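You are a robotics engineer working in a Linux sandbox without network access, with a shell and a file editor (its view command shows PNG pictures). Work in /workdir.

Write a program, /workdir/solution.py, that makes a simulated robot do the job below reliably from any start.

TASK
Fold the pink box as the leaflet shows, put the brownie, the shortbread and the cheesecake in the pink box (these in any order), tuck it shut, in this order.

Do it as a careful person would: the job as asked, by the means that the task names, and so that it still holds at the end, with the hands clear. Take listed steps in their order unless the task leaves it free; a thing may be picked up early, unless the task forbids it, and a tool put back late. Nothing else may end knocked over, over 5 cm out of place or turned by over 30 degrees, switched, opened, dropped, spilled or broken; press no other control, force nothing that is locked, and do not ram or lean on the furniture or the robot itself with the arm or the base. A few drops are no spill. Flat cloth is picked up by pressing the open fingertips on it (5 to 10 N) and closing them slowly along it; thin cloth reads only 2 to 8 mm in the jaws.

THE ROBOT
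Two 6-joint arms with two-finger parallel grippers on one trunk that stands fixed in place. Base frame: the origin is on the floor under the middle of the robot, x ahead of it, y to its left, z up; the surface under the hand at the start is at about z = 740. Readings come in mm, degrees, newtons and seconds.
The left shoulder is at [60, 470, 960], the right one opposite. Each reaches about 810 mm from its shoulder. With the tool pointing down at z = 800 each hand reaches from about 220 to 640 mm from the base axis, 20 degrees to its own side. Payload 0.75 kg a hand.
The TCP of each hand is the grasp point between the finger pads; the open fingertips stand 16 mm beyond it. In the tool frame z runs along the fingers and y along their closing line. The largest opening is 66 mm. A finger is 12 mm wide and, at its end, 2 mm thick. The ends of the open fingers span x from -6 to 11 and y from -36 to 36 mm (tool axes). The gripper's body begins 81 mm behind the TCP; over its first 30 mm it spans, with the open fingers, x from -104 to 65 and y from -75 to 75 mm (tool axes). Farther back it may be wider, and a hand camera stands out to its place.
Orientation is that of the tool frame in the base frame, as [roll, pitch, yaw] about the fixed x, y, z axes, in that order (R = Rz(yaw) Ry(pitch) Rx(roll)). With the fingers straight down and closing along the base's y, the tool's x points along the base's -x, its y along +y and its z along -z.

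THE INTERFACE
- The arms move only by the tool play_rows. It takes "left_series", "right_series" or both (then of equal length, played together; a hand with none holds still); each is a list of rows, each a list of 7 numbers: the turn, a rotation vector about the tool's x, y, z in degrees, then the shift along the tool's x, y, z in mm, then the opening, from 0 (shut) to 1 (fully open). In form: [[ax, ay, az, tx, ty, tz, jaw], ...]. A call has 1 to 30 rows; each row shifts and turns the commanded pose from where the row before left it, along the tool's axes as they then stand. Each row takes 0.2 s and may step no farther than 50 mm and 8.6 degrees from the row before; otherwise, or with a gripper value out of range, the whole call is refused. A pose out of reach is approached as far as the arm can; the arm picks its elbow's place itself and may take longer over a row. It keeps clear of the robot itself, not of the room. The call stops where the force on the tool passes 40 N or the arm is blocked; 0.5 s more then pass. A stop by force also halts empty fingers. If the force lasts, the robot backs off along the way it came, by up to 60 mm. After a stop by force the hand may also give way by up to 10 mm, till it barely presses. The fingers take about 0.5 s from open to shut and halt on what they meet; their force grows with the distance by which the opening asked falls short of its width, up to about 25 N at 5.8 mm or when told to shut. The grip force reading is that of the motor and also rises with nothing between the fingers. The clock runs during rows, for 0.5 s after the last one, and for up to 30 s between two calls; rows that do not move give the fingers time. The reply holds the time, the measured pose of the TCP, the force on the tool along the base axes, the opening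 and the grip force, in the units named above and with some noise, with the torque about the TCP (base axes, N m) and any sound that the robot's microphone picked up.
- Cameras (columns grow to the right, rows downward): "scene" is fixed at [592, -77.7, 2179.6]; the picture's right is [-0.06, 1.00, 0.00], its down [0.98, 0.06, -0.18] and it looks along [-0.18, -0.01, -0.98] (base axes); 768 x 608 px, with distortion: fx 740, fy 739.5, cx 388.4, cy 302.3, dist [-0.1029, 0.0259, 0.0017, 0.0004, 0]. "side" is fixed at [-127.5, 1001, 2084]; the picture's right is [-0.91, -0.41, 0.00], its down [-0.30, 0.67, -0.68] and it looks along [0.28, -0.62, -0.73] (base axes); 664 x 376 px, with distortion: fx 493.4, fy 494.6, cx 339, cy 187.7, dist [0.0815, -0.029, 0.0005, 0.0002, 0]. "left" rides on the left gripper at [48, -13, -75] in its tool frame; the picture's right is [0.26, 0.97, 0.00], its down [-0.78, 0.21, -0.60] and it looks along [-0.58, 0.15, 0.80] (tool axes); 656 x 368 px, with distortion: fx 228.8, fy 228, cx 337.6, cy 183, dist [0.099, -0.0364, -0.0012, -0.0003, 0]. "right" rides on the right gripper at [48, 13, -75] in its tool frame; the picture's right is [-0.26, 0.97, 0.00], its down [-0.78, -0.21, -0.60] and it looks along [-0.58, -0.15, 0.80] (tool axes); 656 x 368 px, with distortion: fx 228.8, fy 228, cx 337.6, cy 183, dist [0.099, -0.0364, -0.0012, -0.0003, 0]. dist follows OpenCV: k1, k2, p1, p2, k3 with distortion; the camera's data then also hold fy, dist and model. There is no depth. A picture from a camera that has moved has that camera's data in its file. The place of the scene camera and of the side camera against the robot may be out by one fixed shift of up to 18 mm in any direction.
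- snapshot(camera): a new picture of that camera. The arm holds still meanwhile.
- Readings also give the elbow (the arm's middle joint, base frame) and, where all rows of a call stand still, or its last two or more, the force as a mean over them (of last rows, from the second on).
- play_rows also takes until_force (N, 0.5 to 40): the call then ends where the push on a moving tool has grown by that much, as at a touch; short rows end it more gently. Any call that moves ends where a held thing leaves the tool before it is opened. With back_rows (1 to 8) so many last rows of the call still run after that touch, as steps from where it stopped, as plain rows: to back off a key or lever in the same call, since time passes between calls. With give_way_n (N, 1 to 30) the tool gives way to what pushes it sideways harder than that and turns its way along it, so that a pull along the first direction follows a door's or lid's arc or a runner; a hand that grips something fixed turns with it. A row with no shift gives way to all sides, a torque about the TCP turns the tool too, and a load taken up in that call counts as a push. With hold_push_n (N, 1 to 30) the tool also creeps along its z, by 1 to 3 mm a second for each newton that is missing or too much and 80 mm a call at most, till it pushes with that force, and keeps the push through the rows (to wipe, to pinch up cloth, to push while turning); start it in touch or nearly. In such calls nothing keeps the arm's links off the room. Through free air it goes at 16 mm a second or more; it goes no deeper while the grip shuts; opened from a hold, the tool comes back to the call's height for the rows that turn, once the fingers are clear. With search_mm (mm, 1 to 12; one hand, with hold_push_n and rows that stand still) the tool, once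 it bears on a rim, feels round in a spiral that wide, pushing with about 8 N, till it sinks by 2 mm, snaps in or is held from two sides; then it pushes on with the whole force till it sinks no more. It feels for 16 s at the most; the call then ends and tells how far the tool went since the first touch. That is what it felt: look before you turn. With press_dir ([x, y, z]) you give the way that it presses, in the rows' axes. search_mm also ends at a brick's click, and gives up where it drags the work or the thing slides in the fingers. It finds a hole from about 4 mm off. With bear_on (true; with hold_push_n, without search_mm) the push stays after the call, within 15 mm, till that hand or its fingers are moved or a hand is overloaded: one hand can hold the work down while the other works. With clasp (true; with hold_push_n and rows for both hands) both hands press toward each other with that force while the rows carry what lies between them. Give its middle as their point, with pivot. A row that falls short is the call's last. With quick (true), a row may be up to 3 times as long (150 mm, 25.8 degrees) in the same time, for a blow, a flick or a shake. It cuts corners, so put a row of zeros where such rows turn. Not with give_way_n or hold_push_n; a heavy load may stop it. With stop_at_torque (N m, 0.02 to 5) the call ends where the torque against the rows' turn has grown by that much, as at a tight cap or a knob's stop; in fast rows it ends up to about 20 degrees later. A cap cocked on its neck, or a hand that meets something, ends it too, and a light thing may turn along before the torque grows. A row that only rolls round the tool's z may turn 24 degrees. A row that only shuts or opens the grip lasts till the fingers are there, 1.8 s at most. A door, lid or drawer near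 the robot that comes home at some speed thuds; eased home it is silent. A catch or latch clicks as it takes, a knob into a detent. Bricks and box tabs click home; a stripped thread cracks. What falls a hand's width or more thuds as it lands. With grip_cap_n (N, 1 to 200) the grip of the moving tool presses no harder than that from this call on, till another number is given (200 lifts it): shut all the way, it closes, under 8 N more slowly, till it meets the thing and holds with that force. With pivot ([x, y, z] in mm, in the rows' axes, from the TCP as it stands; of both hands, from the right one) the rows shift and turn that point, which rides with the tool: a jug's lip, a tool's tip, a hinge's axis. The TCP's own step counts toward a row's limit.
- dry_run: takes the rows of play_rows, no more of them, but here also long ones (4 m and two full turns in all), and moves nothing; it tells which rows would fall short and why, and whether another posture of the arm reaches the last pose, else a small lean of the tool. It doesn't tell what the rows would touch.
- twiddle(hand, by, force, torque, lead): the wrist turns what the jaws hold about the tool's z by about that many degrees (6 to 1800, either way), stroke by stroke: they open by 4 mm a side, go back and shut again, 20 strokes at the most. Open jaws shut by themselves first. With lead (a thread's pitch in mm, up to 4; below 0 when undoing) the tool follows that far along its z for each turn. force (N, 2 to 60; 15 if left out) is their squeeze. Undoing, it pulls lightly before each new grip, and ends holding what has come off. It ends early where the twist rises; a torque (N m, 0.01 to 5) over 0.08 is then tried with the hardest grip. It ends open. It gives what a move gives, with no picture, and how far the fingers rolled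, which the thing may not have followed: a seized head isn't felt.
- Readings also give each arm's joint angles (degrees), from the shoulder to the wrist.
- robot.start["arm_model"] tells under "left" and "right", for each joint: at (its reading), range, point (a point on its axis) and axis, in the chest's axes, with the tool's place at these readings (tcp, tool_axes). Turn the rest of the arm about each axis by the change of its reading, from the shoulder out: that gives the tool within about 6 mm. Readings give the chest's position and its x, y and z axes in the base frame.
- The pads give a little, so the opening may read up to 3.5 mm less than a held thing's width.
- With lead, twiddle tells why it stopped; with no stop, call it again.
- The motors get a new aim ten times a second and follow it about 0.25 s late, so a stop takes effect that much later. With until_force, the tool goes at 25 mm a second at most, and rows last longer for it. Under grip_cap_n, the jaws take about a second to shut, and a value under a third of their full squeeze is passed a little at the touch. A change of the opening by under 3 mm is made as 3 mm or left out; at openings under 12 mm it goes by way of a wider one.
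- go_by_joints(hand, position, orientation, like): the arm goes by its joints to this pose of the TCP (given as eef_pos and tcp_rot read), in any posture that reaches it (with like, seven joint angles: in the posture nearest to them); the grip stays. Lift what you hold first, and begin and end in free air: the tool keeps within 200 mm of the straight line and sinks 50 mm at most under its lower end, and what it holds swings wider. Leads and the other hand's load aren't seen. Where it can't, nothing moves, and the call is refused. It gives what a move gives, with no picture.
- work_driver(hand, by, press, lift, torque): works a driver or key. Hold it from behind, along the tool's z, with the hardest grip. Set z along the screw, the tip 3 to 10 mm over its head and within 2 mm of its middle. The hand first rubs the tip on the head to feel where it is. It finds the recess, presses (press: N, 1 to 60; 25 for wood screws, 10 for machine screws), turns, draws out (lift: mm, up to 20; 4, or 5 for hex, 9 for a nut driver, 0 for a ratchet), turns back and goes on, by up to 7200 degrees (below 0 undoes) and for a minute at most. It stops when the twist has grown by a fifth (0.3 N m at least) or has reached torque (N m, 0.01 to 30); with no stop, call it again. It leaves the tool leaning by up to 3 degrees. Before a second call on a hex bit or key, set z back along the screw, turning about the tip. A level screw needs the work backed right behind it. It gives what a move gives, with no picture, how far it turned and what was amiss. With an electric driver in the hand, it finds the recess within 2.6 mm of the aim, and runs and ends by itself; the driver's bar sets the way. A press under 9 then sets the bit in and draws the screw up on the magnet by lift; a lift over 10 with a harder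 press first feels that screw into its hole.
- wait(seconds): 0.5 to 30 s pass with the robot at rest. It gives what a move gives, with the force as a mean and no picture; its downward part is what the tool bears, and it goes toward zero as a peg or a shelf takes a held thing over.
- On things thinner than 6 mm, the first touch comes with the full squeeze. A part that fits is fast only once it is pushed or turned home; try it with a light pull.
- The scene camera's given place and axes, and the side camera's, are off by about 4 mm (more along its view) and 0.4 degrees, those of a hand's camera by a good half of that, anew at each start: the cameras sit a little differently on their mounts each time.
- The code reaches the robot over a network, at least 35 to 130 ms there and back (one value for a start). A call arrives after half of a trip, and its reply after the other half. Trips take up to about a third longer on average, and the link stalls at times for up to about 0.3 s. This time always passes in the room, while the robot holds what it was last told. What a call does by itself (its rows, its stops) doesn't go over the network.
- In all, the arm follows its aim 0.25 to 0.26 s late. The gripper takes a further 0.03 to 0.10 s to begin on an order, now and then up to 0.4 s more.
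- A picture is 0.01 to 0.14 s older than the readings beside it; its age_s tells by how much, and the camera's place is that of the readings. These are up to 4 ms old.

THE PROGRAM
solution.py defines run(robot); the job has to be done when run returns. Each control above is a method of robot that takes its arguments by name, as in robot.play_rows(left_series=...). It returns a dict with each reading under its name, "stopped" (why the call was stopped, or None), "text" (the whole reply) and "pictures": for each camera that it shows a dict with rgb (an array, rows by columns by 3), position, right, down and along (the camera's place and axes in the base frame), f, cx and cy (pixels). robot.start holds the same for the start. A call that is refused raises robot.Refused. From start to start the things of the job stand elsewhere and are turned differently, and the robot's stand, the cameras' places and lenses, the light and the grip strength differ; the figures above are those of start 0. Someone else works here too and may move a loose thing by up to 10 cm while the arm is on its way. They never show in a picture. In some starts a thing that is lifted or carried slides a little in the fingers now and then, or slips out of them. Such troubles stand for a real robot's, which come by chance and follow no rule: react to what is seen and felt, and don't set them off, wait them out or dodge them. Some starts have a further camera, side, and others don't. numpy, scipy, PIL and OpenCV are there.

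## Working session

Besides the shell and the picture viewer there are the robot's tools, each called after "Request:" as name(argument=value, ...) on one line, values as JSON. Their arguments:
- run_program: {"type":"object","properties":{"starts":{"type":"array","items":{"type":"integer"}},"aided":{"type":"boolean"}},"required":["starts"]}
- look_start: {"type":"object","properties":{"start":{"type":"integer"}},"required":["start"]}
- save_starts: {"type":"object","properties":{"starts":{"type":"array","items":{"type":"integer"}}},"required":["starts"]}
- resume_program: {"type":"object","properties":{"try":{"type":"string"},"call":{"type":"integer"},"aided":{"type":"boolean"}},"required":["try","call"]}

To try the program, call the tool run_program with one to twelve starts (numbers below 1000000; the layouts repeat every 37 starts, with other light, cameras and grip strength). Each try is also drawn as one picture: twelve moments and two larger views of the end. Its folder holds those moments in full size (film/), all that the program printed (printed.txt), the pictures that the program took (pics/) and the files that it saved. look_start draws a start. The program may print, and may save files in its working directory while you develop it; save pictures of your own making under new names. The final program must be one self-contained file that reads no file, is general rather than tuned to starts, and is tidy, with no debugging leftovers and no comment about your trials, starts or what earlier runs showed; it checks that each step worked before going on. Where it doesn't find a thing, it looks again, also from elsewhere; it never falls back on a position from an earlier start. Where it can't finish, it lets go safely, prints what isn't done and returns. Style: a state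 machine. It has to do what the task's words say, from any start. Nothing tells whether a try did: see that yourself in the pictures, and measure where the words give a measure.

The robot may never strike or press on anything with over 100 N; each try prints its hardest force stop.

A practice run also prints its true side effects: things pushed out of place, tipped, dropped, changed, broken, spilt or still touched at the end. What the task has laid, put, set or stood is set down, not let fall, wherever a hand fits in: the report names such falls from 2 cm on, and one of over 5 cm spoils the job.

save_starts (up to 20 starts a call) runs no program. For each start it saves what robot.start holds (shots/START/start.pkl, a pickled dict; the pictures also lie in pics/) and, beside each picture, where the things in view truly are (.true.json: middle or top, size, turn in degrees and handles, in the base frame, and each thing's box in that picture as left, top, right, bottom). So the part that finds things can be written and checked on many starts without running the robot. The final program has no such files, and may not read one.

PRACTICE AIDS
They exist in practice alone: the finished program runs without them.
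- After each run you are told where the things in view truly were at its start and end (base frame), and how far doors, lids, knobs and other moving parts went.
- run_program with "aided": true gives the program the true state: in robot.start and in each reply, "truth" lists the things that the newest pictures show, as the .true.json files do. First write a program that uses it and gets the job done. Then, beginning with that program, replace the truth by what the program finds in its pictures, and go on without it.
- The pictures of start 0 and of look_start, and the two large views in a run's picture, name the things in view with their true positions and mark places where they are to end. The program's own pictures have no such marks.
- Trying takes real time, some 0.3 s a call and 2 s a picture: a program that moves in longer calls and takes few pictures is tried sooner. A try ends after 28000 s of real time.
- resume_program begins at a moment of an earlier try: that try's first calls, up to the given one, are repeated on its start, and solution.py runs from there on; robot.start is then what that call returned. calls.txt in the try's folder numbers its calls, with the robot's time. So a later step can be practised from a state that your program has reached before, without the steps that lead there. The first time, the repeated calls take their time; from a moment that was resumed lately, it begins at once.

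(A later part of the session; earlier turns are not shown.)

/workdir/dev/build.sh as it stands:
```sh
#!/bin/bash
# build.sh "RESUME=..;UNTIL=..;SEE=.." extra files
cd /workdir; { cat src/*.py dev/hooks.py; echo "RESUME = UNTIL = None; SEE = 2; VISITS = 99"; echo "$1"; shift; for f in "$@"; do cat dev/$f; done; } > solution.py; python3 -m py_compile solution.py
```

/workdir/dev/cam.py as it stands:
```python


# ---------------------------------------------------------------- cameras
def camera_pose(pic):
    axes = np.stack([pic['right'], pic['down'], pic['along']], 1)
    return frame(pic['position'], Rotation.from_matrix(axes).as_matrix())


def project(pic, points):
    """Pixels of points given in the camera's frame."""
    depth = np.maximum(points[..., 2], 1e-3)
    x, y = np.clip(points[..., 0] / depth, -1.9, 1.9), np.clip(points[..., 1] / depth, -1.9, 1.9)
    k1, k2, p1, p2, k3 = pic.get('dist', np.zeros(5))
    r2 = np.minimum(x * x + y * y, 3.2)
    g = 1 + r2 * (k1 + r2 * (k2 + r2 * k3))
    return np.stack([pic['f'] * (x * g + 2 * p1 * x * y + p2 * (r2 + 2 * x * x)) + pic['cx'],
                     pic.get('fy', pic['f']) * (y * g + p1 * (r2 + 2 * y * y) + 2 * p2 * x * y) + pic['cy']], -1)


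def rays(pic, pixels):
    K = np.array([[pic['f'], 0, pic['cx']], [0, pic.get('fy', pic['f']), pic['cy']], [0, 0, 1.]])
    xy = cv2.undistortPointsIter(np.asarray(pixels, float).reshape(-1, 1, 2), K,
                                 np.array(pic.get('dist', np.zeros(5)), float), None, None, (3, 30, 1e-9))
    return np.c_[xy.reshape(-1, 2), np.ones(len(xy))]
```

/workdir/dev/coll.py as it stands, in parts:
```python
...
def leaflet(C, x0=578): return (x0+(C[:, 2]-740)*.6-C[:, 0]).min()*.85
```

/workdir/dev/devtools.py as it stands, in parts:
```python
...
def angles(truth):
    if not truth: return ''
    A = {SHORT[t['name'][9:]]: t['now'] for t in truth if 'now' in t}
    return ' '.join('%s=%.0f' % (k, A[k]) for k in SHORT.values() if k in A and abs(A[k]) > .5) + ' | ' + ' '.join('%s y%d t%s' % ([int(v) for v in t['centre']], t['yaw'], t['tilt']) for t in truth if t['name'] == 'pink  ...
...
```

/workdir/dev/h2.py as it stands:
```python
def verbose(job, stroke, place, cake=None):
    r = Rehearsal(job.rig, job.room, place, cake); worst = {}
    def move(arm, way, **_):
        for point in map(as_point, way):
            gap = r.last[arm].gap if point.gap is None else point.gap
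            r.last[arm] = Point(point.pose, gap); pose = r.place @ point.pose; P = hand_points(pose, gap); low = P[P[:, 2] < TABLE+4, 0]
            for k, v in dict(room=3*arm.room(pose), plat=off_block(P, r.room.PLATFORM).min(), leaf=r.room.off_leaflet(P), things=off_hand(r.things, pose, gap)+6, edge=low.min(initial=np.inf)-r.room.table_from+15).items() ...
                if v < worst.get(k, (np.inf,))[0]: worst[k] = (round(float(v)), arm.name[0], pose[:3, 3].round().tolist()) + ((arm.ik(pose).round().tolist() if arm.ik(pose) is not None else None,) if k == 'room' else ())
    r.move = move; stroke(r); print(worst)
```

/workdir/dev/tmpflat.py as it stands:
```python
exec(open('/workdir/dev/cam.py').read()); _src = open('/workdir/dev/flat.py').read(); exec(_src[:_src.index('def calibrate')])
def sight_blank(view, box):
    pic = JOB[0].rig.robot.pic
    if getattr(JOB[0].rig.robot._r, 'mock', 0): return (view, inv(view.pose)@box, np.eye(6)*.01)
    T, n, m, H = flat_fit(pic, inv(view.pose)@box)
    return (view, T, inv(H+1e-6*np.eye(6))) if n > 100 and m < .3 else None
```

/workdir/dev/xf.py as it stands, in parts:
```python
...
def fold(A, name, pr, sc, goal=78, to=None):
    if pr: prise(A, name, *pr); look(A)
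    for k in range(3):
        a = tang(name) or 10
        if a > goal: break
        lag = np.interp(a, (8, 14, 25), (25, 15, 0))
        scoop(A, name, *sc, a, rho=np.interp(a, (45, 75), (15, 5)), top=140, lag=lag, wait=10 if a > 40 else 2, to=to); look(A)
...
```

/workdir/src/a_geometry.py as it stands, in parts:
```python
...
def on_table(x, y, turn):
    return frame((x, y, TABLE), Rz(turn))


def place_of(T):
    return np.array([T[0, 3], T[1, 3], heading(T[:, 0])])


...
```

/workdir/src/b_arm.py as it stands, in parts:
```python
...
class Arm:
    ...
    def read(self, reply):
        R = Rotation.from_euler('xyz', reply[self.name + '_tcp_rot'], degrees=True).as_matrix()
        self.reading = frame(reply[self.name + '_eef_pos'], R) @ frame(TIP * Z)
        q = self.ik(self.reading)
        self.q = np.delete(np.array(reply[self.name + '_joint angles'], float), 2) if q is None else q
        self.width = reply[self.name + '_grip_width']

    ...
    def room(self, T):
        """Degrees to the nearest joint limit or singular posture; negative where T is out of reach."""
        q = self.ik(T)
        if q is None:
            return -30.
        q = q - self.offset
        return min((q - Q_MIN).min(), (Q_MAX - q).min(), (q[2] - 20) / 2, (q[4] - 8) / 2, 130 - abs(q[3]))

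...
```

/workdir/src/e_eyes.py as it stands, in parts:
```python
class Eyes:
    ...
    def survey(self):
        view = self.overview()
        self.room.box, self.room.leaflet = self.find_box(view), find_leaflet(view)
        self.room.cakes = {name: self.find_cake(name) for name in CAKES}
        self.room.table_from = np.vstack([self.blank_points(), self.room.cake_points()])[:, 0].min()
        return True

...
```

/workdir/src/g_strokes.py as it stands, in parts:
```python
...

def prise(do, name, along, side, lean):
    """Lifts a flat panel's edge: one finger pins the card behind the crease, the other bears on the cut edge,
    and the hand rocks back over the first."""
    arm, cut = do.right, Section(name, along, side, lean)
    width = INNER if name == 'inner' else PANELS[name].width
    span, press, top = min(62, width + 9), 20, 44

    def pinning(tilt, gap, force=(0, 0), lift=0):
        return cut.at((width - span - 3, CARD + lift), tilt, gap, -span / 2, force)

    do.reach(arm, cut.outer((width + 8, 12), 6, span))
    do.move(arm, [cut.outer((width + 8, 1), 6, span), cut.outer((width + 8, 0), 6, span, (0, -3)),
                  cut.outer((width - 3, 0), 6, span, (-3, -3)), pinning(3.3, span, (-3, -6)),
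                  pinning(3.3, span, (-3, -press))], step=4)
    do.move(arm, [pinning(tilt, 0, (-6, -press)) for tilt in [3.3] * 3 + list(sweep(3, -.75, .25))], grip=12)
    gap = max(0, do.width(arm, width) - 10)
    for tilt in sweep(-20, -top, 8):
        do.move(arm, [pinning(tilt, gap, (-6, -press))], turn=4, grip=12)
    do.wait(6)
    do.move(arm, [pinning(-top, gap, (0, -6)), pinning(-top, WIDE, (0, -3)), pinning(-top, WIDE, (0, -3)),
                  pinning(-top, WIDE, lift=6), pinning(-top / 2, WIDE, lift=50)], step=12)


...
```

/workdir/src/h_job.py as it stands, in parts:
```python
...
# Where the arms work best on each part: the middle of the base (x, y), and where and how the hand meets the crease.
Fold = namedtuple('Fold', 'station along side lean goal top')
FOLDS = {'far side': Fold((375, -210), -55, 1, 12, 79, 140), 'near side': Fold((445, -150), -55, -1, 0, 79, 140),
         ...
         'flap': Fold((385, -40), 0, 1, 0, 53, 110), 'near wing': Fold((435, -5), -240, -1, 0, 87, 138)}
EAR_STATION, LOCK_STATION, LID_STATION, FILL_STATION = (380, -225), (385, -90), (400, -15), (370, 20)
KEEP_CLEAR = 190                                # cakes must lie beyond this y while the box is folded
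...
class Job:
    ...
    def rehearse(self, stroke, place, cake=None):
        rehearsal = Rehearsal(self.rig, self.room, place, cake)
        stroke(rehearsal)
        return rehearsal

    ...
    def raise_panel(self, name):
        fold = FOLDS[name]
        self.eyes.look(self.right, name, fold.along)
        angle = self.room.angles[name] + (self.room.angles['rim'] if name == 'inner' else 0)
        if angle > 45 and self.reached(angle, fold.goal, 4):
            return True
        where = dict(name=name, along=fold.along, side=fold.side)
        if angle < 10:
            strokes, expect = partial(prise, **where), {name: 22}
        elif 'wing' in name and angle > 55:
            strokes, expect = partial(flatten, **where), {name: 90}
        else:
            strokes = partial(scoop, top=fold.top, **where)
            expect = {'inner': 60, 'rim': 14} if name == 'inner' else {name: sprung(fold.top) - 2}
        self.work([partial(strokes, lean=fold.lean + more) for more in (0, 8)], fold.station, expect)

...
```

```bash
cd /workdir; sed -n 78,378p dev/xf.py | cut -c1-330
```

```text
    g.travel({a: swing(a, tool([330, -250*a.side, 900], 0)) for a in arms})
def on_panel(p, down, flip, beta=0.):
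    """Fingertips at p of the flat blank, pointing along `down`, closing across the card."""
    z = Rz(beta)@np.r_[down, 0.]; y = flip*Z
    return frame(np.r_[p, 1.5], np.stack([np.cross(y, z), y, z], 1))@frame((-4, 0, 0))
def ear(A, name, top=138, r=36, depth=22, wait=10):
    t = PANELS[name].out[0]; sd = -1 if 'far' in name else 1; side = PANELS[name].parent; wall = tang(side) or 85.; a0 = tang(name)
    def P(a, flip, up=0.): return B@unfolded({side: wall, name: a})[name]@on_panel((t*(93.2+r), sd*(141-depth+up)), (0, -sd), *flip)
    room = {f: min(A.room(P(a, f, up)) for a in (a0, 45, 90, top) for up in (0, 70))-abs(f[1])/10 for f in [(k, b) for k in (1, -1) for b in (-16, -8, 0, 8, 16)]}; f = max(room, key=room.get); print('#', name, f, room[f])
    say = lambda: print('%s %s yaw %.1f w %.1f' % (tang(name), tang(side), heading(tbox()[:, 0]), A.width), end='; ')
    g.travel({A: [(T, .45) for T in swing(A, P(a0, f, 70))]+[P(a0, f, 30)]})
    g.move({A: [P(a0, f), (P(a0, f), 0)]}, step=10, rest=2, grip_cap_n=200); say()
    for lo, hi in ((a0, top+1),):
        g.move({A: [P(a, f) for a in np.arange(lo, hi, 6)]}, step=12)
    [g.take(rb.wait(seconds=min(wait, 30))) for _ in range(max(1, wait//30))]; say(); rest = .62*top-4
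    g.move({A: [P(a, f) for a in np.arange(top-7, rest, -7)]+[P(rest, f), (P(rest, f), .35), P(rest, f), P(rest, f, 35), P(rest, f, 70)]}, step=14); rep('rest')
def scoop(*a, **k):
    global B
    scoop_(*a, **k)
    if k.get('to') is not None: B = k['to']
def scoop_(A, name, along, ls, beta, a0, rho=15, top=135, wait=10, span=44, lag=0., deep=24, to=None, fw=None, flat=None):
    c = Crease(name, along, ls, beta); w = c.w if name != 'inner' else 48.9; phi = 90-rho; mv = [0]
    E = lambda a: np.array([cos(a), sin(a)])
    def edge(a):
        if fw is None: return w*E(a)+(0, 1.5)
        f = np.interp(a, (a0, top-lag), fw) if not mv[0] else fw[1]*np.interp(a, (0, top-lag, 170), (0, 1, 0)); return 51.1*E(f)+6.7*E((a+f)/2)+w*E(a)+(-57.8, 1.5)
    Bt = lambda a: between(B, B if to is None else to, max(mv[0], np.clip((a-phi)/(top-phi-15), 0, 1)))
    def H(p, a, y=0., B_=None): return (B if B_ is None else B_) @ hand(c.h-c.n*p[0]+Z*p[1], c.looks, beta, (90-a)*ls, -ls*y)
    def O(d, z, g_): return (H((d, z), phi, g_/2), g_/66)
    e = edge(a0)+1.5*E(a0-90); depth = min(deep, (e[1]-min(2.5, e[1]/3))/sin(phi)); d0, z0 = e-depth*E(phi)+(0, .5)
    def G(a, dz=0.): return H(edge(a-lag)-depth*E(a)+(0, dz), a, 0, Bt(a))
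    say = lambda t: print(t, 'w', A.width, 'a', tang(name) if fw is None else [tang(n) for n in ('front', 'rim', 'inner')], end='; ')
    dn = (0, 0, -1.5*(z0 < 1)); out = e[0]+12
    g.travel({A: [(T, span/66) for T in swing(A, O(out, e[1]+35, span)[0])]+[O(out, 12+z0, span)]})
    g.move({A: [O(out, z0+.5, span), O(out-2, z0, span)+(dn,), O(d0-4, z0, span)+(dn,)]}, step=4); say('in')
    g.move({A: [O(d0-4, z0, g_) for g_ in np.arange(span-4, 19, -4)]}, step=10, grip_cap_n=200)
    P0 = A.goal
    g.move({A: [(between(P0, G(phi), t), max(0, 20*(1-1.5*t))/66) for t in np.arange(.125, 1.01, .125)]}, step=10, rest=2); say('shut')
    g.move({A: [G(a) for a in np.arange(phi, top, 5)]+[G(top)]}, step=10); say('top'); mv[0] = 1
    if flat:
        Be = Bt(top); f1 = min(top, 133-.9*(flat-152)); g1 = max(12.5, 3+depth*sin(flat-f1))
        def Pz(a, f, g_, push=0.): return (H(edge(a)-depth*E(a)+1.5*E(a-90), f, g_/2, Be), g_/66, (0, 0, -push))
        g.move({A: [(Pz(top+4, top, 3)[0], 0, (0, 0, -6)), (Pz(top+8, top, 12.5)[0], 12.5/66, (0, 0, -6))]}, step=12, rest=2); say('open')
        g.move({A: [Pz(top+8+(flat-top-8)*t, top+(f1-top)*t, 12.5+(g1-12.5)*t, 6) for t in np.arange(0, 1.01, .125)]}, step=10); say('flat')
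        g.take(rb.wait(seconds=wait)); say('held'); rest = .62*flat-4
        g.move({A: [(G(a), g1/66) for a in np.r_[np.arange(top, rest, -7), rest]]+[(G(rest), .4), G(rest), G(rest, 30), G(rest, 50)]}, step=14); rep('rest'); return
    g.take(rb.wait(seconds=wait)); say('held')
    rest = .62*(top-lag)-4+lag-(8 if fw else 0)
    g.move({A: [G(a) for a in np.arange(top-7, rest, -7)]+[G(rest), (G(rest), .4), G(rest), G(rest, 30), G(rest, 50)]}, step=14); rep('rest')
def carry(A, name, along, ls, beta, to, a=None, deep=24):
    global B
    c = Crease(name, along, ls, beta); a = a or tang(name) or 82; r = c.w-deep
    def G(r): return B @ hand(c.h-c.n*r*cos(a)+Z*(1.5+r*sin(a)), c.looks, beta, (90-a)*ls)
    g.travel({A: [(G(r+70), .45), G(r)]})
    g.move({A: [(G(r), 0)]}, rest=2, grip_cap_n=200); w = A.width; B = to
    g.move({A: [G(r)]}, step=16, turn=3); g.settle(A)
    g.move({A: [(G(r), .4), G(r), G(r+40), G(r+70)]}, step=14); print('carried w', w, end=' ')
def fold(A, name, pr, sc, goal=78, to=None):
    if pr: prise(A, name, *pr); look(A)
    for k in range(3):
        a = tang(name) or 10
        if a > goal: break
        lag = np.interp(a, (8, 14, 25), (25, 15, 0))
        scoop(A, name, *sc, a, rho=np.interp(a, (45, 75), (15, 5)), top=140, lag=lag, wait=10 if a > 40 else 2, to=to); look(A)
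def look(A): home(A); retruth()
E2 = lambda a: np.array([cos(a), sin(a)])
def sect(p, roll, y=0., v=68., beta=0., ls=-1):
    """Hand across the front; p = (u, z) of the finger that is y toward +u from the middle; roll > 0 leans the hand's top toward +u."""
    return B @ hand([p[0], v, p[1]], 180-90*ls, beta, roll*ls, -ls*y)
def fsay(t, A): print(t, where(A, (4, 0, 0))[[0, 2]], 'w', A.width, 'F', (B[:3, :3].T@A.force).round(), [tang(n) for n in ('front', 'rim', 'inner', 'near side', 'near front ear', 'far front ear')], angles(rb.truth).split('|')[1], end=';\n')
def lift_front(A, top=50, beta=8, depth=22, abs_top=102):
    f0, t0 = tang('front'), tang('rim')+tang('inner')
    def G(f, a, up=0.): return sect(np.array([96.6, 1.5])+57.8*E2(f)+(48.9-depth+up)*E2(a), 90-a, beta=beta)
    g.travel({A: [(T, .45) for T in swing(A, G(f0, f0+t0, 60))]+[G(f0, f0+t0, 25)]})
    g.move({A: [G(f0, f0+t0), (G(f0, f0+t0), 0)]}, step=10, rest=2, grip_cap_n=200); fsay('grip', A)
    aa = lambda f: np.interp(f, (f0, top), (f0+t0, abs_top))
    g.move({A: [(G(f, aa(f)), 0, F(-3*sin(f), 0, 3*cos(f))) for f in np.arange(f0, top+1, 5)]}, step=10); fsay('lifted', A)
    g.take(rb.wait(seconds=4)); fr = .62*top-8
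    g.move({A: [G(fr, fr+t0), (G(fr, fr+t0), .4), G(fr, fr+t0), G(fr, fr+t0, 45)]}, step=10); fsay('rest', A)
def lock_front(A, beta=10, rho=38):
    f0 = tang('front') or 20
    def Bp(f, r=46): return np.array([96.6, 1.5])+r*E2(f)+1.5*E2(f-90)
    def S(b, roll, g_, f=None): return (sect(b, roll, g_/2, beta=beta), g_/66, f)
    out = np.array([96.6+58*cos(f0)+12, max(1, 58*sin(f0)-16)])
    g.travel({A: [S(out+(15, 15), rho, 66)]})
    g.move({A: [S(out+(6, 0), rho, 66), S(Bp(f0-8), rho, 66)]}, step=8); fsay('under', A)
    for lo, hi in ((f0-3, 92),):
        g.move({A: [S(Bp(f), rho, 66, F(-3*sin(f), 0, 3*cos(f))) for f in np.arange(lo, hi, 4)]}, step=8); fsay('up', A)
    def both(a, b, f=None):
        d = np.array(b, float)-a; return S(b, heading([d[0], -d[1]]), norm(d), f)
    g.move({A: [both((64, 78), (97.5, 48), F(-3, 0, 0))]*3}, step=8); fsay('over', A)
    g.move({A: [both((62, 58), (97.5, 44), F(-3, 0, -3))]}, step=5, turn=3); fsay('level', A)
    g.move({A: [both((64, 40), (98, 38), F(-2, 0, -6))]}, step=4, turn=3); fsay('down', A)
    g.move({A: [both((72, 28), (98.5, 28), F(-1, 0, -6))]}, step=2); fsay('down', A)
    g.move({A: [(sect((93.5, 26), 0, beta=beta), 0, F(0, 0, -2))]}, step=3, rest=6); fsay('shut', A)
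def press_rim(A, H, beta=10):
    P = lambda z: B@hand([88, -70, z], 32, 40)
    g.move({H: [H.goal, shifted(H.goal, [0, 0, 10]), shifted(H.goal, [0, 0, 80]), (P(85), 0), P(68)]}); fsay('above', A)
    g.move({H: [P(58), (P(54), 0, (0, 0, -10))]}, step=3, rest=3); fsay('press', H); fsay('', A)
    g.move({H: [(P(52), 0, (0, 0, -22))]}, step=3, rest=8); fsay('press', H); fsay('', A)
    g.move({A: [(A.goal, 0)]}, rest=6, grip_cap_n=6); fsay('light', A)
    g.take(rb.wait(seconds=4)); fsay('held', H)
    g.move({A: [(A.goal, .4), A.goal]}, rest=3); fsay('open', A)
    g.move({H: [P(56), P(64), P(100)]}, step=8); fsay('off', H)
    g.move({A: [sect((93.5, 90), 0, beta=beta)]}, step=10); fsay('free', A)
def raise_front(A, beta=2, rho=40, top=112, v=55.):
    w0, i0 = tang('rim'), tang('inner'); phi = 90-rho
    def on(f, w, i, r): return np.array([96.6, 1.5])+51.1*E2(f)+6.7*E2(f+w)+r*E2(f+w+i)+1.5*E2(f+w+i-90)
    def S(b, f=None): return (sect(b, rho, 33, v=v, beta=beta), 1., f)
    def tip(f):
        k = np.interp(f, (0, 10), (0, 5)); w, i = w0+k, i0+k; a = f+w+i
        if a < phi: e = on(f, w, i, 50); return e-min(14, (e[1]-.5)/sin(phi))*E2(phi)
        return on(f, w, i, np.interp(a, (phi, 90+w+i), (36, 16)))
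    T = lambda a, n: F(-n*sin(a), 0, n*cos(a))
    e = on(0, w0, i0, 52)
    g.travel({A: [(P, 1.) for P in swing(A, S((e[0]+8, 60))[0])]+[S((e[0]+8, 15))]})
    g.move({A: [S((e[0]+8, 1)), S((e[0]+4, .5), (0, 0, -1.5)), S(tip(0)+(-2, 0), (0, 0, -1))]}, step=4); fsay('under', A)
    for lo, hi in ((3, 30), (30, 60), (60, 91)):
        g.move({A: [S(tip(f), T(f+w0+i0, 2)) for f in np.arange(lo, hi, 3)]}, step=8); fsay('up', A)
    for lo, hi in ((w0+10, 60), (60, top-i0)):
        g.move({A: [S(on(90, w, i0+3, 16), T(90+w+i0, 5)+F(-2*sin(w), 0, 0)) for w in np.arange(lo, hi, 5)]}, step=8, rest=2); fsay('over', A)
    g.take(rb.wait(seconds=8)); fsay('held', A)
    g.move({A: [S(on(90, 60, i0, 16)), S(on(70, 50, i0, 16)), S(on(45, 50, i0, 16)+(8, 0))]}, step=8); fsay('back', A)

def bsect(p, roll, y=0., v=0., beta=0., ls=1):
    """Hand across the lid; p = (u, z) of the finger that is y toward -u from the middle; roll > 0 leans the hand's top toward -u."""
    return B @ hand([p[0], v, p[1]], -90*ls, beta, roll*ls, -ls*y)
def EB(a): return np.array([-cos(a), sin(a)])
def lidpt(b, l, r): return np.array([-96.6, 1.5])+51.1*EB(b)+r*EB(b+l)+1.5*EB(b+l-90)
def bsay(t, A): print(t, where(A, (4, 0, 0))[[0, 2]], 'w', A.width, 'F', (B[:3, :3].T@A.force).round(), [tang(n) for n in ('back', 'lid', 'flap', 'near wing', 'far wing', 'near back ear', 'far back ear')], angles(rb.truth).split('|')[1], end=';\n')
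def grip_front(A, v=0., beta=10):
    g.travel({A: [(T, .5) for T in swing(A, sect((93.3, 100), 0, v=v, beta=beta))]+[sect((93.3, 65), 0, v=v, beta=beta)]})
    g.move({A: [sect((93.3, 30), 0, v=v, beta=beta), (sect((93.3, 30), 0, v=v, beta=beta), 0)]}, step=10, rest=3, grip_cap_n=200)
def lift_lid(A, top=42, beta=-8):
    fl = tang('flap')
    def G(b, r=21): return bsect(lidpt(b, 0, 183.3)-1.5*EB(b-90)+r*EB(b+fl), 90-b-fl, beta=beta)
    g.travel({A: [(T, .45) for T in swing(A, G(0, 90))]+[G(0, 55)]})
    g.move({A: [G(0), (G(0), 0)]}, step=10, rest=2, grip_cap_n=200); bsay('grip', A)
    g.move({A: [G(b) for b in np.arange(0, top+1, 3)]}, step=14); bsay('lifted', A)
    g.take(rb.wait(seconds=6))
    g.move({A: [G(b) for b in np.arange(top, 14, -4)]+[(G(15), .5), G(15), G(15, 90)]}, step=14); bsay('rest', A)
def push_lid(A, b0, l0=0., beta=-8, rho=45, top=92):
    phi = 90-rho
    def tip(b): return lidpt(b, l0, 183.3)-20*EB(max(phi, b+l0))
    S = lambda p: (bsect(p, rho, 33, beta=beta), 1.)
    p0 = tip(b0); p0[1] = max(p0[1], 4)
    g.travel({A: [shifted(A.goal, [0, 0, 60])]}); g.travel({A: [(T, 1.) for T in swing(A, S(p0+(-46, 70))[0])]+[S(p0+(-46, 0))]})
    g.move({A: [S(p0)]}, step=10); bsay('under', A)
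    for lo, hi in ((b0, 55), (55, top+1)):
        g.move({A: [S(tip(b)) for b in np.arange(lo, hi, 3)]}, step=14); bsay('up', A)
    return tip, S
def tback():
    T = {t['name']: t for t in rb.truth}
    if 'pink box back wall' in T: return T['pink box back wall']['now']
    if 'pink box lid' in T:
        p = np.array(T['pink box lid']['pivot'])-T['pink box']['centre']; return round(float(np.degrees(np.arcsin(np.clip(p[2]/51.1, -1, 1)))))
def bsay(t, A): print(t, where(A, (4, 0, 0))[[0, 2]], 'w', A.width, 'F', (B[:3, :3].T@A.force).round(), tback(), [tang(n) for n in ('lid', 'flap', 'near wing', 'far wing', 'near back ear', 'far back ear')], angles(rb.truth).split('|')[1], end=';\n')
def raise_back(A, H, top=58, beta=-8, lean=10, jaw=.9):
    fl = tang('flap')
    def G(b, r=21): return bsect(lidpt(b, 0, 183.3)-1.5*EB(b-90)+r*EB(b+fl), 90-b-fl, beta=beta)
    P = lambda u, z: B@hand([u, 0, z], 180, lean)
    g.travel({A: [(T, .45) for T in swing(A, G(0, 90))]+[G(0, 55)], H: [(T, jaw) for T in swing(H, P(-145, 90))]})
    g.move({A: [G(0), (G(0), 0)]}, step=10, rest=2, grip_cap_n=200); bsay('grip', A)
    g.move({H: [P(-145, 9), P(-92, 9), P(-92, 4), (P(-92, 3), jaw, (0, 0, -15))]}, step=8, rest=2); bsay('ears', H)
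    for lo, hi in ((0, 30), (30, top+1)):
        g.move({A: [(G(b), 0, F(-2*cos(b)+sin(b), 0, 2*sin(b)+cos(b))) for b in np.arange(lo, hi, 3)]}, step=14); bsay('lifted', A)
    g.take(rb.wait(seconds=10)); bsay('held', A)
    g.move({H: [H.goal, P(-92, 10), P(-84, 55), P(-60, 100)]}, step=10); bsay('out', H)
    r = .62*top-4
    g.move({A: [G(b) for b in np.arange(top, r, -4)]+[(G(r), .5), G(r), G(r, 90)]}, step=14); bsay('rest', A)
def raise_back(A, H, top=66, tilt=28, lean=10, jaw=.9):
    w = tang('near wing')
    def G(b, up=0., f=None): return B@unfolded({'back': b, 'near wing': w})['near wing']@on_panel((-250, 108+up), (0, -1), f or flip, tilt)
    room = {f: min(A.room(G(b, 0, f)) for b in (0, 30, top)) for f in (1, -1)}; flip = -1; print('#', room, (inv(B)@G(0))[:3, 2])
    P = lambda u, z: B@hand([u, 0, z], 180, lean)
    g.travel({A: [(T, .45) for T in swing(A, G(0, 80))]+[G(0, 40)], H: [(T, jaw) for T in swing(H, P(-145, 90))]})
    g.move({A: [G(0), (G(0), 0)]}, step=10, rest=2, grip_cap_n=200); bsay('grip', A)
    g.move({H: [P(-145, 9), P(-92, 9), P(-92, 4), (P(-92, 3), jaw, (0, 0, -15))]}, step=8, rest=2); bsay('ears', H)
    for lo, hi in ((0, 30), (30, top+1)):
        g.move({A: [(G(b), 0, F(-2*cos(b)+sin(b), 0, 2*sin(b)+cos(b))) for b in np.arange(lo, hi, 3)]}, step=14); bsay('lifted', A)
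    g.take(rb.wait(seconds=10)); bsay('held', A)
    g.move({H: [H.goal, P(-92, 10), P(-84, 55), P(-40, 80)]}, step=10); bsay('out', H)
    r = .62*top-4
    g.move({A: [G(b) for b in np.arange(top, r, -4)]+[(G(r), .5), G(r), G(r, 60)]}, step=14); bsay('rest', A)
def raise_back(A, H, top=45, tilt=25, lean=10, jaw=.9):
    w = tang('near wing')
    def G(b, up=0., f=-1): return B@unfolded({'back': b, 'near wing': w})['near wing']@on_panel((-250, 108+up), (0, -1), f, tilt)
    P = lambda u, z: B@hand([u, 0, z], 180, lean)
    g.travel({A: [(T, .45) for T in swing(A, G(0, 80))]+[G(0, 40)], H: [(T, jaw) for T in swing(H, P(-145, 90))]})
    g.move({A: [G(0), (G(0), 0)]}, step=10, rest=2, grip_cap_n=200); bsay('grip', A)
    g.move({H: [P(-145, 9), P(-90, 9), P(-90, 4), (P(-90, 3), jaw, (0, 0, -15))]}, step=8, rest=2); bsay('ears', H)
    g.move({A: [(G(b), 0, F(-2*cos(b)+sin(b), 0, 2*sin(b)+cos(b))) for b in np.arange(0, top+1, 3)]}, step=14); bsay('lifted', A)
    g.take(rb.wait(seconds=8)); r = 14
    g.move({A: [G(b) for b in np.arange(top, r, -4)]+[(G(r), .5), G(r), G(r, 80)]}, step=14); g.picture('scene'); bsay('rest', A)
    tip, S = push_lid(A, tback()+tang('lid'), top=76)
    g.take(rb.wait(seconds=10)); bsay('held', A)
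    g.move({A: [S(tip(b)) for b in np.arange(72, 24, -4)]+[S(tip(24)+(-35, 0))]}, step=14)
    g.move({H: [H.goal, P(-90, 10), P(-84, 55), P(-40, 90)]}, step=10); g.picture('scene'); bsay('out', A)
    grip_front(H)
    tip, S = push_lid(A, tback()+tang('lid'), top=98)
    g.take(rb.wait(seconds=10)); bsay('held', A)
    g.move({A: [S(tip(b)) for b in np.arange(94, 36, -4)]+[S(tip(36)+(-35, 0))]}, step=14)
    g.move({H: [(H.goal, .5), H.goal, H.goal, shifted(H.goal, [0, 0, 70])]}, step=14); g.picture('scene'); bsay('free', A)
def tcake(name): return [t for t in rb.truth if t['name'] == name][0]
def load(A, name, uv, cap=4.5):
    t = tcake(name); c = np.r_[t['centre'][:2], 744.]; out = heading(c-A.shoulder); w = t['size'][1]
    yaw = out+wrap(t['yaw']-out, 90 if name == 'brownie' else 180)
    T = lambda z: tool(c+z*Z, yaw)@frame((-4, 0, 0))
    g.travel({A: [(P, 1.) for P in swing(A, T(80))]+[T(35)]}); g.settle(A)
    g.move({A: [T(0)]}, step=10); g.move({A: [(T(0), (w-7)/66)]}, rest=6, grip_cap_n=cap); print(name, 'w', A.width, g.reply[A.name+'_gripper_force'], end='; ')
    D = lambda z: B@tool([*uv, 7+z], 270)@frame((-4, 0, 0))
    g.move({A: [T(20), T(90)]+swing(A, D(90), T(90))+[D(25)]}, step=20); print('w', A.width, end='; ')
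    g.move({A: [D(1), (D(0), None, (0, 0, -1))]}, step=6); j = (A.width+8)/66
    g.move({A: [(D(0), j), D(0), D(0), D(20), D(90)]}, step=12); g.picture('scene'); print(apply(inv(B), tcake(name)['centre']))
def raise_back(A, top=42, tilt=22):
    w = tang('near wing')
    def G(b, up=0., f=-1): return B@unfolded({'back': b, 'near wing': w})['near wing']@on_panel((-250, 108+up), (0, -1), f, tilt)
    g.travel({A: [(T, .45) for T in swing(A, G(0, 80))]+[G(0, 40)]})
    g.move({A: [G(0), (G(0), 0)]}, step=10, rest=2, grip_cap_n=200); bsay('grip', A)
    g.move({A: [(G(b), 0, F(-2*cos(b)+sin(b), 0, 2*sin(b)+cos(b))) for b in np.arange(0, top+1, 3)]}, step=14); bsay('lifted', A)
    g.take(rb.wait(seconds=8)); r = 14
    g.move({A: [G(b) for b in np.arange(top, r, -4)]+[(G(r), .5), G(r), G(r, 80)]}, step=14); g.picture('scene'); bsay('rest', A)
    tip, S = push_lid(A, tback()+tang('lid'), top=96)
    g.take(rb.wait(seconds=10)); bsay('held', A)
    g.move({A: [S(tip(b)) for b in np.arange(92, 36, -4)]+[S(tip(36)+(-35, -15))]}, step=14); g.picture('scene'); bsay('rest', A)
def let_go(A): g.move({A: [(A.goal, .5), A.goal, A.goal, shifted(A.goal, [0, 0, 70])]}, step=14)
def shut_pose(b, l, beta=-8, r=160, f=None):
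    j = np.interp(l, (0, 30), (1, 0))
    return (bsect(lidpt(b, l, r), np.interp(l, (10, 80), (45, 40)), 33*j, beta=beta), j, f)
def csay(t, A): g.picture('scene'); bsay(t, A)
def horn(p, g_, f=None, v=0., beta=10): return (sect(p, 46, -g_/2, v=v, beta=beta), g_/66, f)
def straddle(A):
    g.travel({A: [(T, .6) for T in swing(A, horn((78, 110), 40)[0])]+[horn((78, 62), 40)]}); g.settle(A)
    g.move({A: [horn((78, 48), 40), horn((83, 47), 23, F(0, 0, -1.5))]}, step=4, rest=2); bsay('horn', A)
def stick(b, l, rho=46, beta=-8, back=(0, 0), f=None, deep=25):
    p = lidpt(b, l, 183.3)-deep*EB(max(116-rho, b+l))+back
    return (bsect(p, rho, -2, beta=beta), 0., f)
def crush(A, name, along, ls, beta, end=18, D=49, press=12, wait=10):
    c = Crease(name, along, ls, beta)
    def Q(roll, g_, z=0., f=0.): return (B @ hand(c.h+c.n*D+Z*(3+z), c.looks, beta, -roll*ls, ls*g_/2), g_/66, (0, 0, -f))
    say = lambda t: print(t, 'w', A.width, 'a', tang(name), 'F', (B[:3, :3].T@A.force).round(), end='; ')
    g.travel({A: [(T, 1.) for T in swing(A, Q(3, 66, 85)[0])]+[Q(3, 66, 14)]})
    g.move({A: [Q(3, 66, 1), Q(3, 66, 0, press)]}, step=4, grip_cap_n=200); say('pin')
    way = [Q(r, g_, 0, press) for r, g_ in ((12, 65), (20, 62), (26, 57), (30, 48), (30, 40), (30, 32), (30, 25), (30, end))]
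    g.move({A: way}, turn=3, rest=3); say('down')
    g.take(rb.wait(seconds=wait)); say('held')
    g.move({A: way[-2:1:-1]+[Q(20, 66, 0, press), Q(12, 66), Q(12, 66, 10), Q(12, 66, 70)]}, step=12); rep('crushed')
def lidxy(b, l, f, r):
    """Point of the flap's outer face, r from its crease."""
    return np.array([-96.6, 1.5])+51.1*EB(b)+183.3*EB(b+l)+r*EB(b+l+f)+1.5*EB(b+l+f-90)
def fstick(p, f=None, roll=45, beta=10): return (sect(p, roll, 2, v=0, beta=beta), 0., f)
def rstick(p, f=None, roll=30, beta=-8): return (bsect(p, roll, -2, beta=beta), 0., f)
def lower_lid(A, H):
    b0 = tback()+tang('lid')
    g.travel({H: [(T, 0.) for T in swing(H, fstick((125, 60))[0])]+[fstick((108, 30))]}); g.settle(H)
    g.move({H: [fstick((100, 28))]}, step=4)
    g.travel({A: [shifted(A.goal, [0, -30, 0])]}); g.travel({A: [(T, 0.) for T in swing(A, stick(b0, 0, back=(-30, 0))[0])]})
    g.move({A: [stick(b, 0) for b in np.arange(b0-2, 89, 3)]}, step=12); csay('up', A)
    S = lambda l: stick(88, l, rho=np.interp(l, (40, 80), (46, 40)))
    g.move({A: [S(l) for l in np.arange(0, 61, 2)]}, step=10); csay('l 60', A)
    g.move({H: [fstick((110, 32)), fstick((165, 70))]}, step=10)
    g.move({A: [S(l) for l in np.arange(60, 83, 2)]}, step=10); g.take(rb.wait(seconds=10)); csay('l 82', A)
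    g.move({A: [S(l) for l in np.arange(80, 44, -3)]}, step=10); csay('off', A)
def tuck(A, H, r=25, top=110):
    b, l, f = tback(), tang('lid'), tang('flap')
    g.travel({H: [(T, 0.) for T in swing(H, rstick((-150, 150))[0])]+[rstick((-125, 50))]}); g.settle(H)
    g.move({H: [rstick((-99, 43))]}, step=4); csay('braced', H); b = max(70, tback()); l = max(35, tang('lid'))
    p0 = lidxy(b, l, f, r)
    g.travel({A: [(T, 0.) for T in swing(A, fstick(p0+(25, 40))[0])]+[fstick(p0+(5, 10))]}); g.settle(A)
    way = [(np.interp(t, (0, .5), (b, 89)), l+(74-l)*t, f+(top-f)*t**1.5) for t in np.arange(0, 1.01, .1)]
    P = lambda b, l, f_: fstick(lidxy(b, l, f_, r), F(-.06*(f_-f), 0, 0))
    for part in (way[:4], way[4:8], way[8:], [(89, l_, top) for l_ in (76, 78, 80)], [(89, l_, top-3) for l_ in (81, 82)]):
        g.move({A: [P(*w) for w in part]}, step=6); csay('%s' % np.round(part[-1]), A)
    p = lidxy(89, 82, top-3, r)
    g.move({A: [fstick(p+(6, 0)), fstick(p+(30, 10)), fstick(p+(60, 50))]}, step=5); csay('L off', A)
def press_lid(A):
    P = lambda z, f=0: fstick((72, z), (0, 0, -f), roll=20)
    g.move({A: [P(130), P(95)]}); g.move({A: [P(58), P(54, 8)]}, step=4, rest=3); csay('pressed', A)
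    g.take(rb.wait(seconds=10)); g.move({A: [P(60), P(110)]}, step=6); csay('off', A)
def corner(l, du=0., dz=0., f=None, beta=-8, z=43.):
    lo = np.array([-98.1+du, z+dz]); hinge = lidpt(90, l, 0); d = EB(90+l); c = np.array([-98.1, z])-hinge
    s = c@d+np.sqrt((c@d)**2-c@c+66**2); up = hinge+s*d-np.array([-98.1, z])
    return (bsect(lo, min(50, heading(up)), 33, beta=beta), 1., f)
def tuck(A, H, r=25, top=110, l1=71):
    f = tang('flap') or 56
    g.travel({A: [(T, 0.) for T in swing(A, fstick((125, 60))[0])]+[fstick((108, 30))]}); g.settle(A)
    g.move({A: [fstick((100, 28))]}, step=4)
    g.travel({H: [(T, 1.) for T in swing(H, corner(0, -110, 45)[0])]+[corner(0, -85)]}); g.settle(H)
    g.move({H: [corner(0, -30)]}, step=8); csay('half', H)
    g.move({H: [corner(0)]}, step=6); csay('braced', H)
    g.move({H: [corner(l) for l in range(44, 59, 2)]}, step=6); csay('58', H)
    g.move({A: [fstick((110, 32)), fstick((165, 70))]}, step=10)
    g.move({H: [corner(l) for l in range(58, l1+1, 1)]}, step=6); csay('l1', H)
    p0 = lidxy(90, l1, f, r)
    g.travel({A: [fstick(p0+(45, 15)), fstick(p0+(10, 8))]}); g.settle(A)
    P = lambda l, f_: fstick(lidxy(90, l, f_, r), F(-.06*(f_-f), 0, 0))
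    g.move({A: [P(l1, f_) for f_ in np.arange(f, top+1, 5)]}, step=4, rest=2); csay('flap', A)
    for ls in ((73, 74, 75, 76, 77), (78, 79, 80, 81, 82)):
        g.move({A: [P(l, top) for l in ls], H: [corner(l) for l in ls]}, step=10); csay('l %d' % ls[-1], A)
    p = lidxy(90, 82, top, r)
    g.move({A: [fstick(p+(8, 0)), fstick(p+(30, 10)), fstick(p+(60, 50))]}, step=5); csay('L off', A)
```

```bash
cd /workdir; python3 - <<'EOF'
import re
s=open('src/g_strokes.py').read()
s=s.replace("def prise(do, name, along, side, lean):","def prise(do, name, along, side, lean, top):")
s=s.replace("span, press, top = min(62, width + 9), 20, 44","span, press = min(62, width + 9), 20")
open('src/g_strokes.py','w').write(s)
EOF
cat > dev/h3.py <<'EOF'
def experiment(job):
    job.eyes.survey(); print(place_of(job.room.box), job.room.table_from, place_of(job.room.leaflet[0]))
    job.room.cakes = {}
    for top in (44, 36, 30):
      for side, lean, along in ((1,0,-55),(1,12,-55),(1,22,-55),(1,30,-55), (-1,-12,-55), (-1,-22,-55)):
        print('top', top, side, lean, along, [[round(job.rehearse(partial(prise, name='far side', along=along, side=side, lean=lean, top=top), on_table(x,y, 90)).margin) for y in (-250,-210,-170,-130,-90)] for x in (340,375,410)])
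EOF
dev/build.sh "SEE=0;VISITS=4" tmpflat.py h2.py h3.py; time python3 dev/mock2.py 23 2>&1 | tail -40; cat dev/f3.py; grep -l "far side prise" runs/*/printed.txt | tail -3; grep -h "side prise" runs/*/printed.txt | cut -c1-300 | tail
```

```text
#### start 23
[398. -52.  89.] 253.69517272578167 [657.   51.5 -19.6]
top 44 1 0 -55 [[10, 16, 22, 29, 35], [11, 17, 23, 28, 34], [11, 16, 22, 15, 8]]
top 44 1 12 -55 [[-146, -59, -20, 4, 11], [-112, -65, -22, 6, 11], [-124, -67, -19, 4, 10]]
top 44 1 22 -55 [[-115, -146, -142, -113, -54], [-99, -130, -139, -138, -63], [-81, -111, -144, -117, -70]]
top 44 1 30 -55 [[-60, -87, -112, -137, -137], [-43, -68, -93, -118, -144], [-24, -48, -71, -95, -121]]
top 44 -1 -12 -55 [[-115, -68, -29, -10, 4], [-126, -74, -32, 5, 10], [-144, -77, -30, 3, 8]]
top 44 -1 -22 -55 [[-109, -139, -134, -124, -68], [-93, -123, -146, -149, -79], [-75, -105, -137, -127, -95]]
top 36 1 0 -55 [[10, 16, 22, 29, 35], [11, 17, 23, 28, 34], [11, 16, 22, 15, 8]]
top 36 1 12 -55 [[-146, -46, -2, 4, 11], [-112, -40, 0, 6, 11], [-124, -14, 0, 4, 10]]
top 36 1 22 -55 [[-72, -105, -142, -113, -52], [-43, -75, -112, -138, -57], [-5, -32, -64, -114, -47]]
top 36 1 30 -55 [[-16, -42, -66, -91, -117], [-9, -14, -36, -57, -79], [12, 18, 1, -14, -26]]
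top 36 -1 -12 -55 [[-115, -59, -3, -10, 4], [-126, -57, -2, 5, 10], [-144, -40, -1, 3, 0]]
top 36 -1 -22 -55 [[-66, -98, -134, -124, -68], [-37, -68, -103, -149, -79], [0, -27, -57, -100, -95]]
top 30 1 0 -55 [[11, 16, 22, 28, 35], [10, 16, 22, 29, 36], [12, 18, 24, 15, 8]]
top 30 1 12 -55 [[-118, -5, -1, 4, 10], [-122, -8, -2, 4, 11], [-8, -5, 1, 7, 13]]
top 30 1 22 -55 [[-5, -32, -64, -114, -30], [8, 4, -9, -9, -10], [5, 4, -1, -4, -3]]
top 30 1 30 -55 [[-10, -15, -7, -24, -37], [7, 5, 1, -8, -15], [-11, -5, 5, 9, 5]]
top 30 -1 -12 -55 [[-142, -16, -2, 3, -7], [-78, -12, -11, 3, 10], [-8, -6, -1, 6, 12]]
top 30 -1 -22 -55 [[-1, -28, -58, -101, -89], [11, 5, 0, -6, -10], [10, 5, 0, -4, -4]]
END survey the table calls 3 sim 7 real 2 cpu 2
def run(robot):
    global B
    begin(robot, '022_start23/ck_cal.pkl')
    retruth()
    prise(R, 'far side', -50, 1, 14); home(R); retruth()
    hold(L, (45, 18), -91, 38, std(362, -59)); rep('held')
    push_over(R, 'far side', 0, 1, 27, 145)
    home(R); lift_off(L); home(L); retruth()
    hold(L, (45, -10), -165, 35, std(425, -59), force=9); lift_off(L); home(L); retruth(); rep('dragged')
    prise(R, 'near side', 0, -1, 12, top=28); home(R); retruth()
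    hold(L, (113, -19), -183, 43, std(440, -59)); rep('held')
    push_over(R, 'near side', 69, -1, 20, 145)
    home(R); lift_off(L); home(L); retruth()
    rep('end')
    checkpoint('a', rb, g, B); rb.dump()
runs/032_start23/printed.txt
runs/033_start23/printed.txt
runs/034_start23/printed.txt
far side prise w 58.6 55.8 8.9 ang 36.8 F [  5.3 -10.7  20.7]
near side prise w 51.4 49.8 9.7 ang 31.9 F [-3.1  9.4 19.2]
far side prise w 57.9 55.5 9.7 ang 36.4 F [ 3.2 -9.6 22.3]
near side prise w 49.9 49.0 9.5 ang 30.9 F [-1.4  7.2 18.4]
far side prise w 57.4 46.2 0.0 ang 8.8 F [ 1.8 -6.1 20.1]
near side prise w 50.4 48.6 8.9 ang 33.4 F [-0.2  6.9 20.1]
real	0m1.993s
user	0m2.123s
sys	0m0.068s
```

```bash
cd /workdir; python3 - <<'EOF'
s=open('src/g_strokes.py').read()
s=s.replace("def prise(do, name, along, side, lean, top):","def prise(do, name, along, side, lean):")
s=s.replace("span, press = min(62, width + 9), 20","span, press, top = min(62, width + 9), 20, 44")
open('src/g_strokes.py','w').write(s)
s=open('src/h_job.py').read()
old=s[s.index("Fold = namedtuple"):s.index("EAR_STATION")]
new='''Fold = namedtuple('Fold', 'station along side goal top')
FOLDS = {'far side': Fold((370, -200), -55, 1, 79, 140), 'near side': Fold((445, -150), -55, -1, 79, 140),
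         'inner': Fold((375, -245), 0, -1, 60, 140), 'far wing': Fold((385, -40), -245, 1, 87, 138),
         'flap': Fold((385, -40), 0, 1, 53, 110), 'near wing': Fold((435, -5), -240, -1, 87, 138)}
'''
s=s.replace(old,new)
s=s.replace("[partial(strokes, lean=fold.lean + more) for more in (0, 8)]","[partial(strokes, lean=lean) for lean in (0, 8, 16)]")
open('src/h_job.py','w').write(s)
EOF
dev/build.sh "SEE=0;VISITS=7" tmpflat.py; time python3 -m cProfile -o /tmp/prof dev/mock2.py 23 2>&1 | tail -70; python3 -c "
import pstats; pstats.Stats('/tmp/prof').sort_stats('cumtime').print_stats(28)" | cut -c1-150 | tail -34
```

```text
#### start 23
Done: survey the table
  cal [4, 8] [0. 0. 0. 0. 0. 0.] [0. 0. 0. 0. 0. 0.]
Done: calibrate the arms
Done: set the cakes aside
  > 36 79s drag (-50, -15) -90 0 [ 370. -200.   90.] margin 48
  > 53 111s prise far side -55 1 0 margin 17
  > 71 154s scoop 140 far side -55 1 0 margin 18
Done: raise the far side
  > 91 207s carry far side -65 1 12 [ 445. -150.   90.] margin 26
  > 105 233s prise near side -55 -1 0 margin 36
  > 124 276s scoop 140 near side -55 -1 0 margin 24
Done: raise the near side
  > 146 336s carry near side -40 -1 0 [ 380. -225.   90.] margin 16
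  > 159 357s turn_ear far back ear 1 0 143 margin 76
Done: turn in the far back ear
  > 177 398s turn_ear near back ear 1 0 143 margin 16
Done: turn in the near back ear
  > 197 453s turn_ear near front ear -1 0 143 margin 18
Done: turn in the near front ear
  > 218 511s turn_ear far front ear -1 0 143 margin 19
Done: turn in the far front ear
  > 238 563s prise inner 0 -1 0 margin 34
  > 256 605s scoop 140 inner 0 -1 8 margin 21
Done: raise the inner wall
  > 277 661s carry far side -65 1 25 [433. -54.  90.] margin 20
  > 293 702s lock_front margin 15
Done: lock the front wall
  > 381 942s carry near side -40 -1 0 [385. -28.  90.] margin 38
  > 396 973s prise far wing -245 1 0 margin 16
  > 414 1015s scoop 138 far wing -245 1 0 margin 16
  > 430 1061s flatten far wing -245 1 0 margin 15
Done: raise the far wing
  > 448 1112s prise flap 0 1 0 margin 35
  > 465 1148s scoop 110 flap 0 1 0 margin 37
Done: raise the flap
  > 485 1200s carry near side -40 -1 0 [435.  -5.  90.] margin 40
  > 501 1231s prise near wing -240 -1 0 margin 30
  > 520 1276s scoop 138 near wing -240 -1 0 margin 20
  > 537 1324s flatten near wing -240 -1 0 margin 51
Done: raise the near wing
  > 557 1379s carry near side -40 -1 0 [400. -15.  90.] margin 50
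  > 573 1410s steadied turn_ear -45 margin 64
Done: square the near back ear
  > 602 1487s steadied turn_ear 25 margin 31
Done: square the far back ear
  > 630 1560s steadied lift_lid 0 margin 27
  > 653 1618s steadied raise_back 0 margin 67
Done: raise the back wall
  > 684 1710s carry front 0 -1 10 [370.  20.  90.] margin 56
  > 703 1747s move_cake left cheesecake 58.0 [ 412.   56. -180.] margin 14
   grip cheesecake 35.0
   still cheesecake 35.0
Done: put in the cheesecake
  > 735 1820s move_cake left shortbread 56.0 [ 334.   55. -180.] margin 15
   grip shortbread 33.0
   still shortbread 33.0
Done: put in the shortbread
  > 768 1895s move_cake left brownie 66.0 [366.  -8.  90.] margin 30
   grip brownie 43.0
   still brownie 43.0
Done: put in the brownie
  > 797 1961s bend_lid margin 32
  > 824 2037s tuck margin 27
  > 853 2107s press_lid margin 28
Done: tuck the box shut
END None calls 866 sim 2140 real 33 cpu 33
   Ordered by: cumulative time
   List reduced from 2819 to 28 due to restriction <28>

   ncalls  tottime  percall  cumtime  percall filename:lineno(function)
    513/1    0.007    0.000   33.194   33.194 {built-in method builtins.exec}
        1    0.000    0.000   33.194   33.194 dev/mock2.py:1(<module>)
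        1    0.000    0.000   32.816   32.816 dev/mock2.py:5(go)
        1    0.000    0.000   32.683   32.683 solution.py:1689(run)
        1    0.001    0.001   32.664   32.664 solution.py:1381(run)
       58    0.001    0.000   32.605    0.562 solution.py:1693(state)
       33    0.000    0.000   21.040    0.638 solution.py:1466(work)
    36231    0.922    0.000   14.891    0.000 solution.py:162(off_hand)
      198    0.019    0.000   13.877    0.070 solution.py:881(travel)
      392    0.003    0.000   13.616    0.035 solution.py:1411(rehearse)
       40    0.006    0.000   13.534    0.338 solution.py:1431(stationed)
        3    0.000    0.000   12.474    4.158 solution.py:1515(lock)
      261    0.003    0.000   12.142    0.047 solution.py:1416(choose)
    11640    0.237    0.000   11.665    0.001 solution.py:778(move)
      207    0.031    0.000   11.296    0.055 solution.py:1135(lock_front)
   181155    2.573    0.000   10.601    0.000 solution.py:117(off_block)
   181155    0.120    0.000   10.072    0.000 solution.py:172(<genexpr>)
      248    0.062    0.000    9.804    0.040 solution.py:893(worst)
       37    0.001    0.000    9.467    0.256 solution.py:1654(perform)
      131    0.003    0.000    9.343    0.071 solution.py:661(view_at)
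  1102604    9.309    0.000    9.309    0.000 {method 'reduce' of 'numpy.ufunc' objects}
      119    0.005    0.000    9.077    0.076 solution.py:649(view_from)
       37    0.001    0.000    8.710    0.235 solution.py:1426(perform)
       55    0.003    0.000    8.540    0.155 solution.py:727(look)
       24    0.001    0.000    8.210    0.342 solution.py:1480(raise_panel)
    12335    0.036    0.000    8.056    0.001 solution.py:876(clearance)
   217689    0.093    0.000    6.085    0.000 {method 'max' of 'numpy.ndarray' objects}


real	0m33.382s
user	0m33.336s
sys	0m0.115s
```

```bash
cd /workdir; cat > dev/h3.py <<'EOF'
def experiment(job):
    job.eyes.survey(); print(place_of(job.room.box), job.room.table_from, place_of(job.room.leaflet[0]))
    job.room.cakes = {}; job.room.angles.update({'inner': 60, 'rim': 14})
    for st in ((385,-90),(400,-70),(433,-54)):
        verbose(job, lock_front, on_table(*st, 90))
    print([[round(job.rehearse(lock_front, on_table(x,y, 90)).margin) for y in (-150,-120,-90,-60,-30,0)] for x in (350,375,400,425)])
EOF
dev/build.sh "SEE=0;VISITS=4" tmpflat.py h2.py h3.py; time python3 dev/mock2.py 23 2>&1 | tail -40; grep -n "hand((-39\|hand(\[-39\|-39" dev/f1[0-9].py dev/f2*.py | cut -c1-250; cat dev/f19.py | cut -c1-260
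```

```text
#### start 23
[398. -52.  89.] 253.69517272578167 [657.   51.5 -19.6]
{'room': (7, 'l', [327.0, 7.0, 802.0], [55.0, 30.0, 108.0, 68.0, 13.0, -4.0]), 'plat': (46, 'l', [328.0, 4.0, 772.0]), 'leaf': (103, 'r', [416.0, -120.0, 747.0]), 'edge': (158, 'r', [416.0, -120.0, 747.0])}
{'room': (10, 'l', [342.0, 4.0, 809.0], [54.0, 30.0, 105.0, 59.0, 15.0, 3.0]), 'plat': (60, 'l', [343.0, 24.0, 772.0]), 'leaf': (96, 'r', [431.0, -100.0, 747.0]), 'edge': (173, 'r', [431.0, -100.0, 747.0])}
{'room': (15, 'l', [375.0, 50.0, 796.0], [46.0, 30.0, 108.0, 73.0, 18.0, -17.0]), 'plat': (92, 'l', [376.0, 40.0, 772.0]), 'leaf': (74, 'r', [464.0, -84.0, 747.0]), 'edge': (206, 'r', [464.0, -84.0, 747.0])}
[[-1, 1, 2, 2, 4, 7], [3, 4, 5, 6, 8, 10], [7, 7, 9, 10, 11, 13], [-90, 11, 12, 14, 15, 13]]
END survey the table calls 3 sim 7 real 1 cpu 1
def run(robot):
    global B
    begin(robot, '070_start23/ck_n.pkl')
    try:
        g.picture('scene')
        g.move({R: [stick(88, l, rho=40) for l in (81, 82, 83)]}, step=10); csay('l 83', R)
        g.move({L: [horn((85, 49), 28), horn((100, 66), 30), horn((130, 90), 30)]}, step=6); csay('L out', R)
        for l in (87, 90, 92):
            g.move({R: [stick(88, l, rho=40, f=(0, 0, -4*(l > 88)-6*(l > 90)))]}, step=3, rest=3); csay('l %d' % l, R)
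        g.take(rb.wait(seconds=10)); csay('held', R)
        checkpoint('p', rb, g, B)
        g.move({R: [stick(88, 88, rho=40), stick(88, 80, rho=40), stick(88, 70, rho=40)]}, step=6); csay('off', R)
        g.take(rb.wait(seconds=20)); csay('later', R)
        home(L); home(R); csay('home', R)
    finally: rb.dump()
real	0m1.371s
user	0m1.449s
sys	0m0.085s
```

```bash
cd /workdir; sed -i 's|(q\[2\] - 20) / 2, (q\[4\] - 8) / 2, 130|(q[2] - 20) / 2, q[4] - 8, 130|' src/b_arm.py; dev/build.sh "SEE=0;VISITS=9;UNTIL='turn in the far back ear'" tmpflat.py
```

```text
(no output)
```

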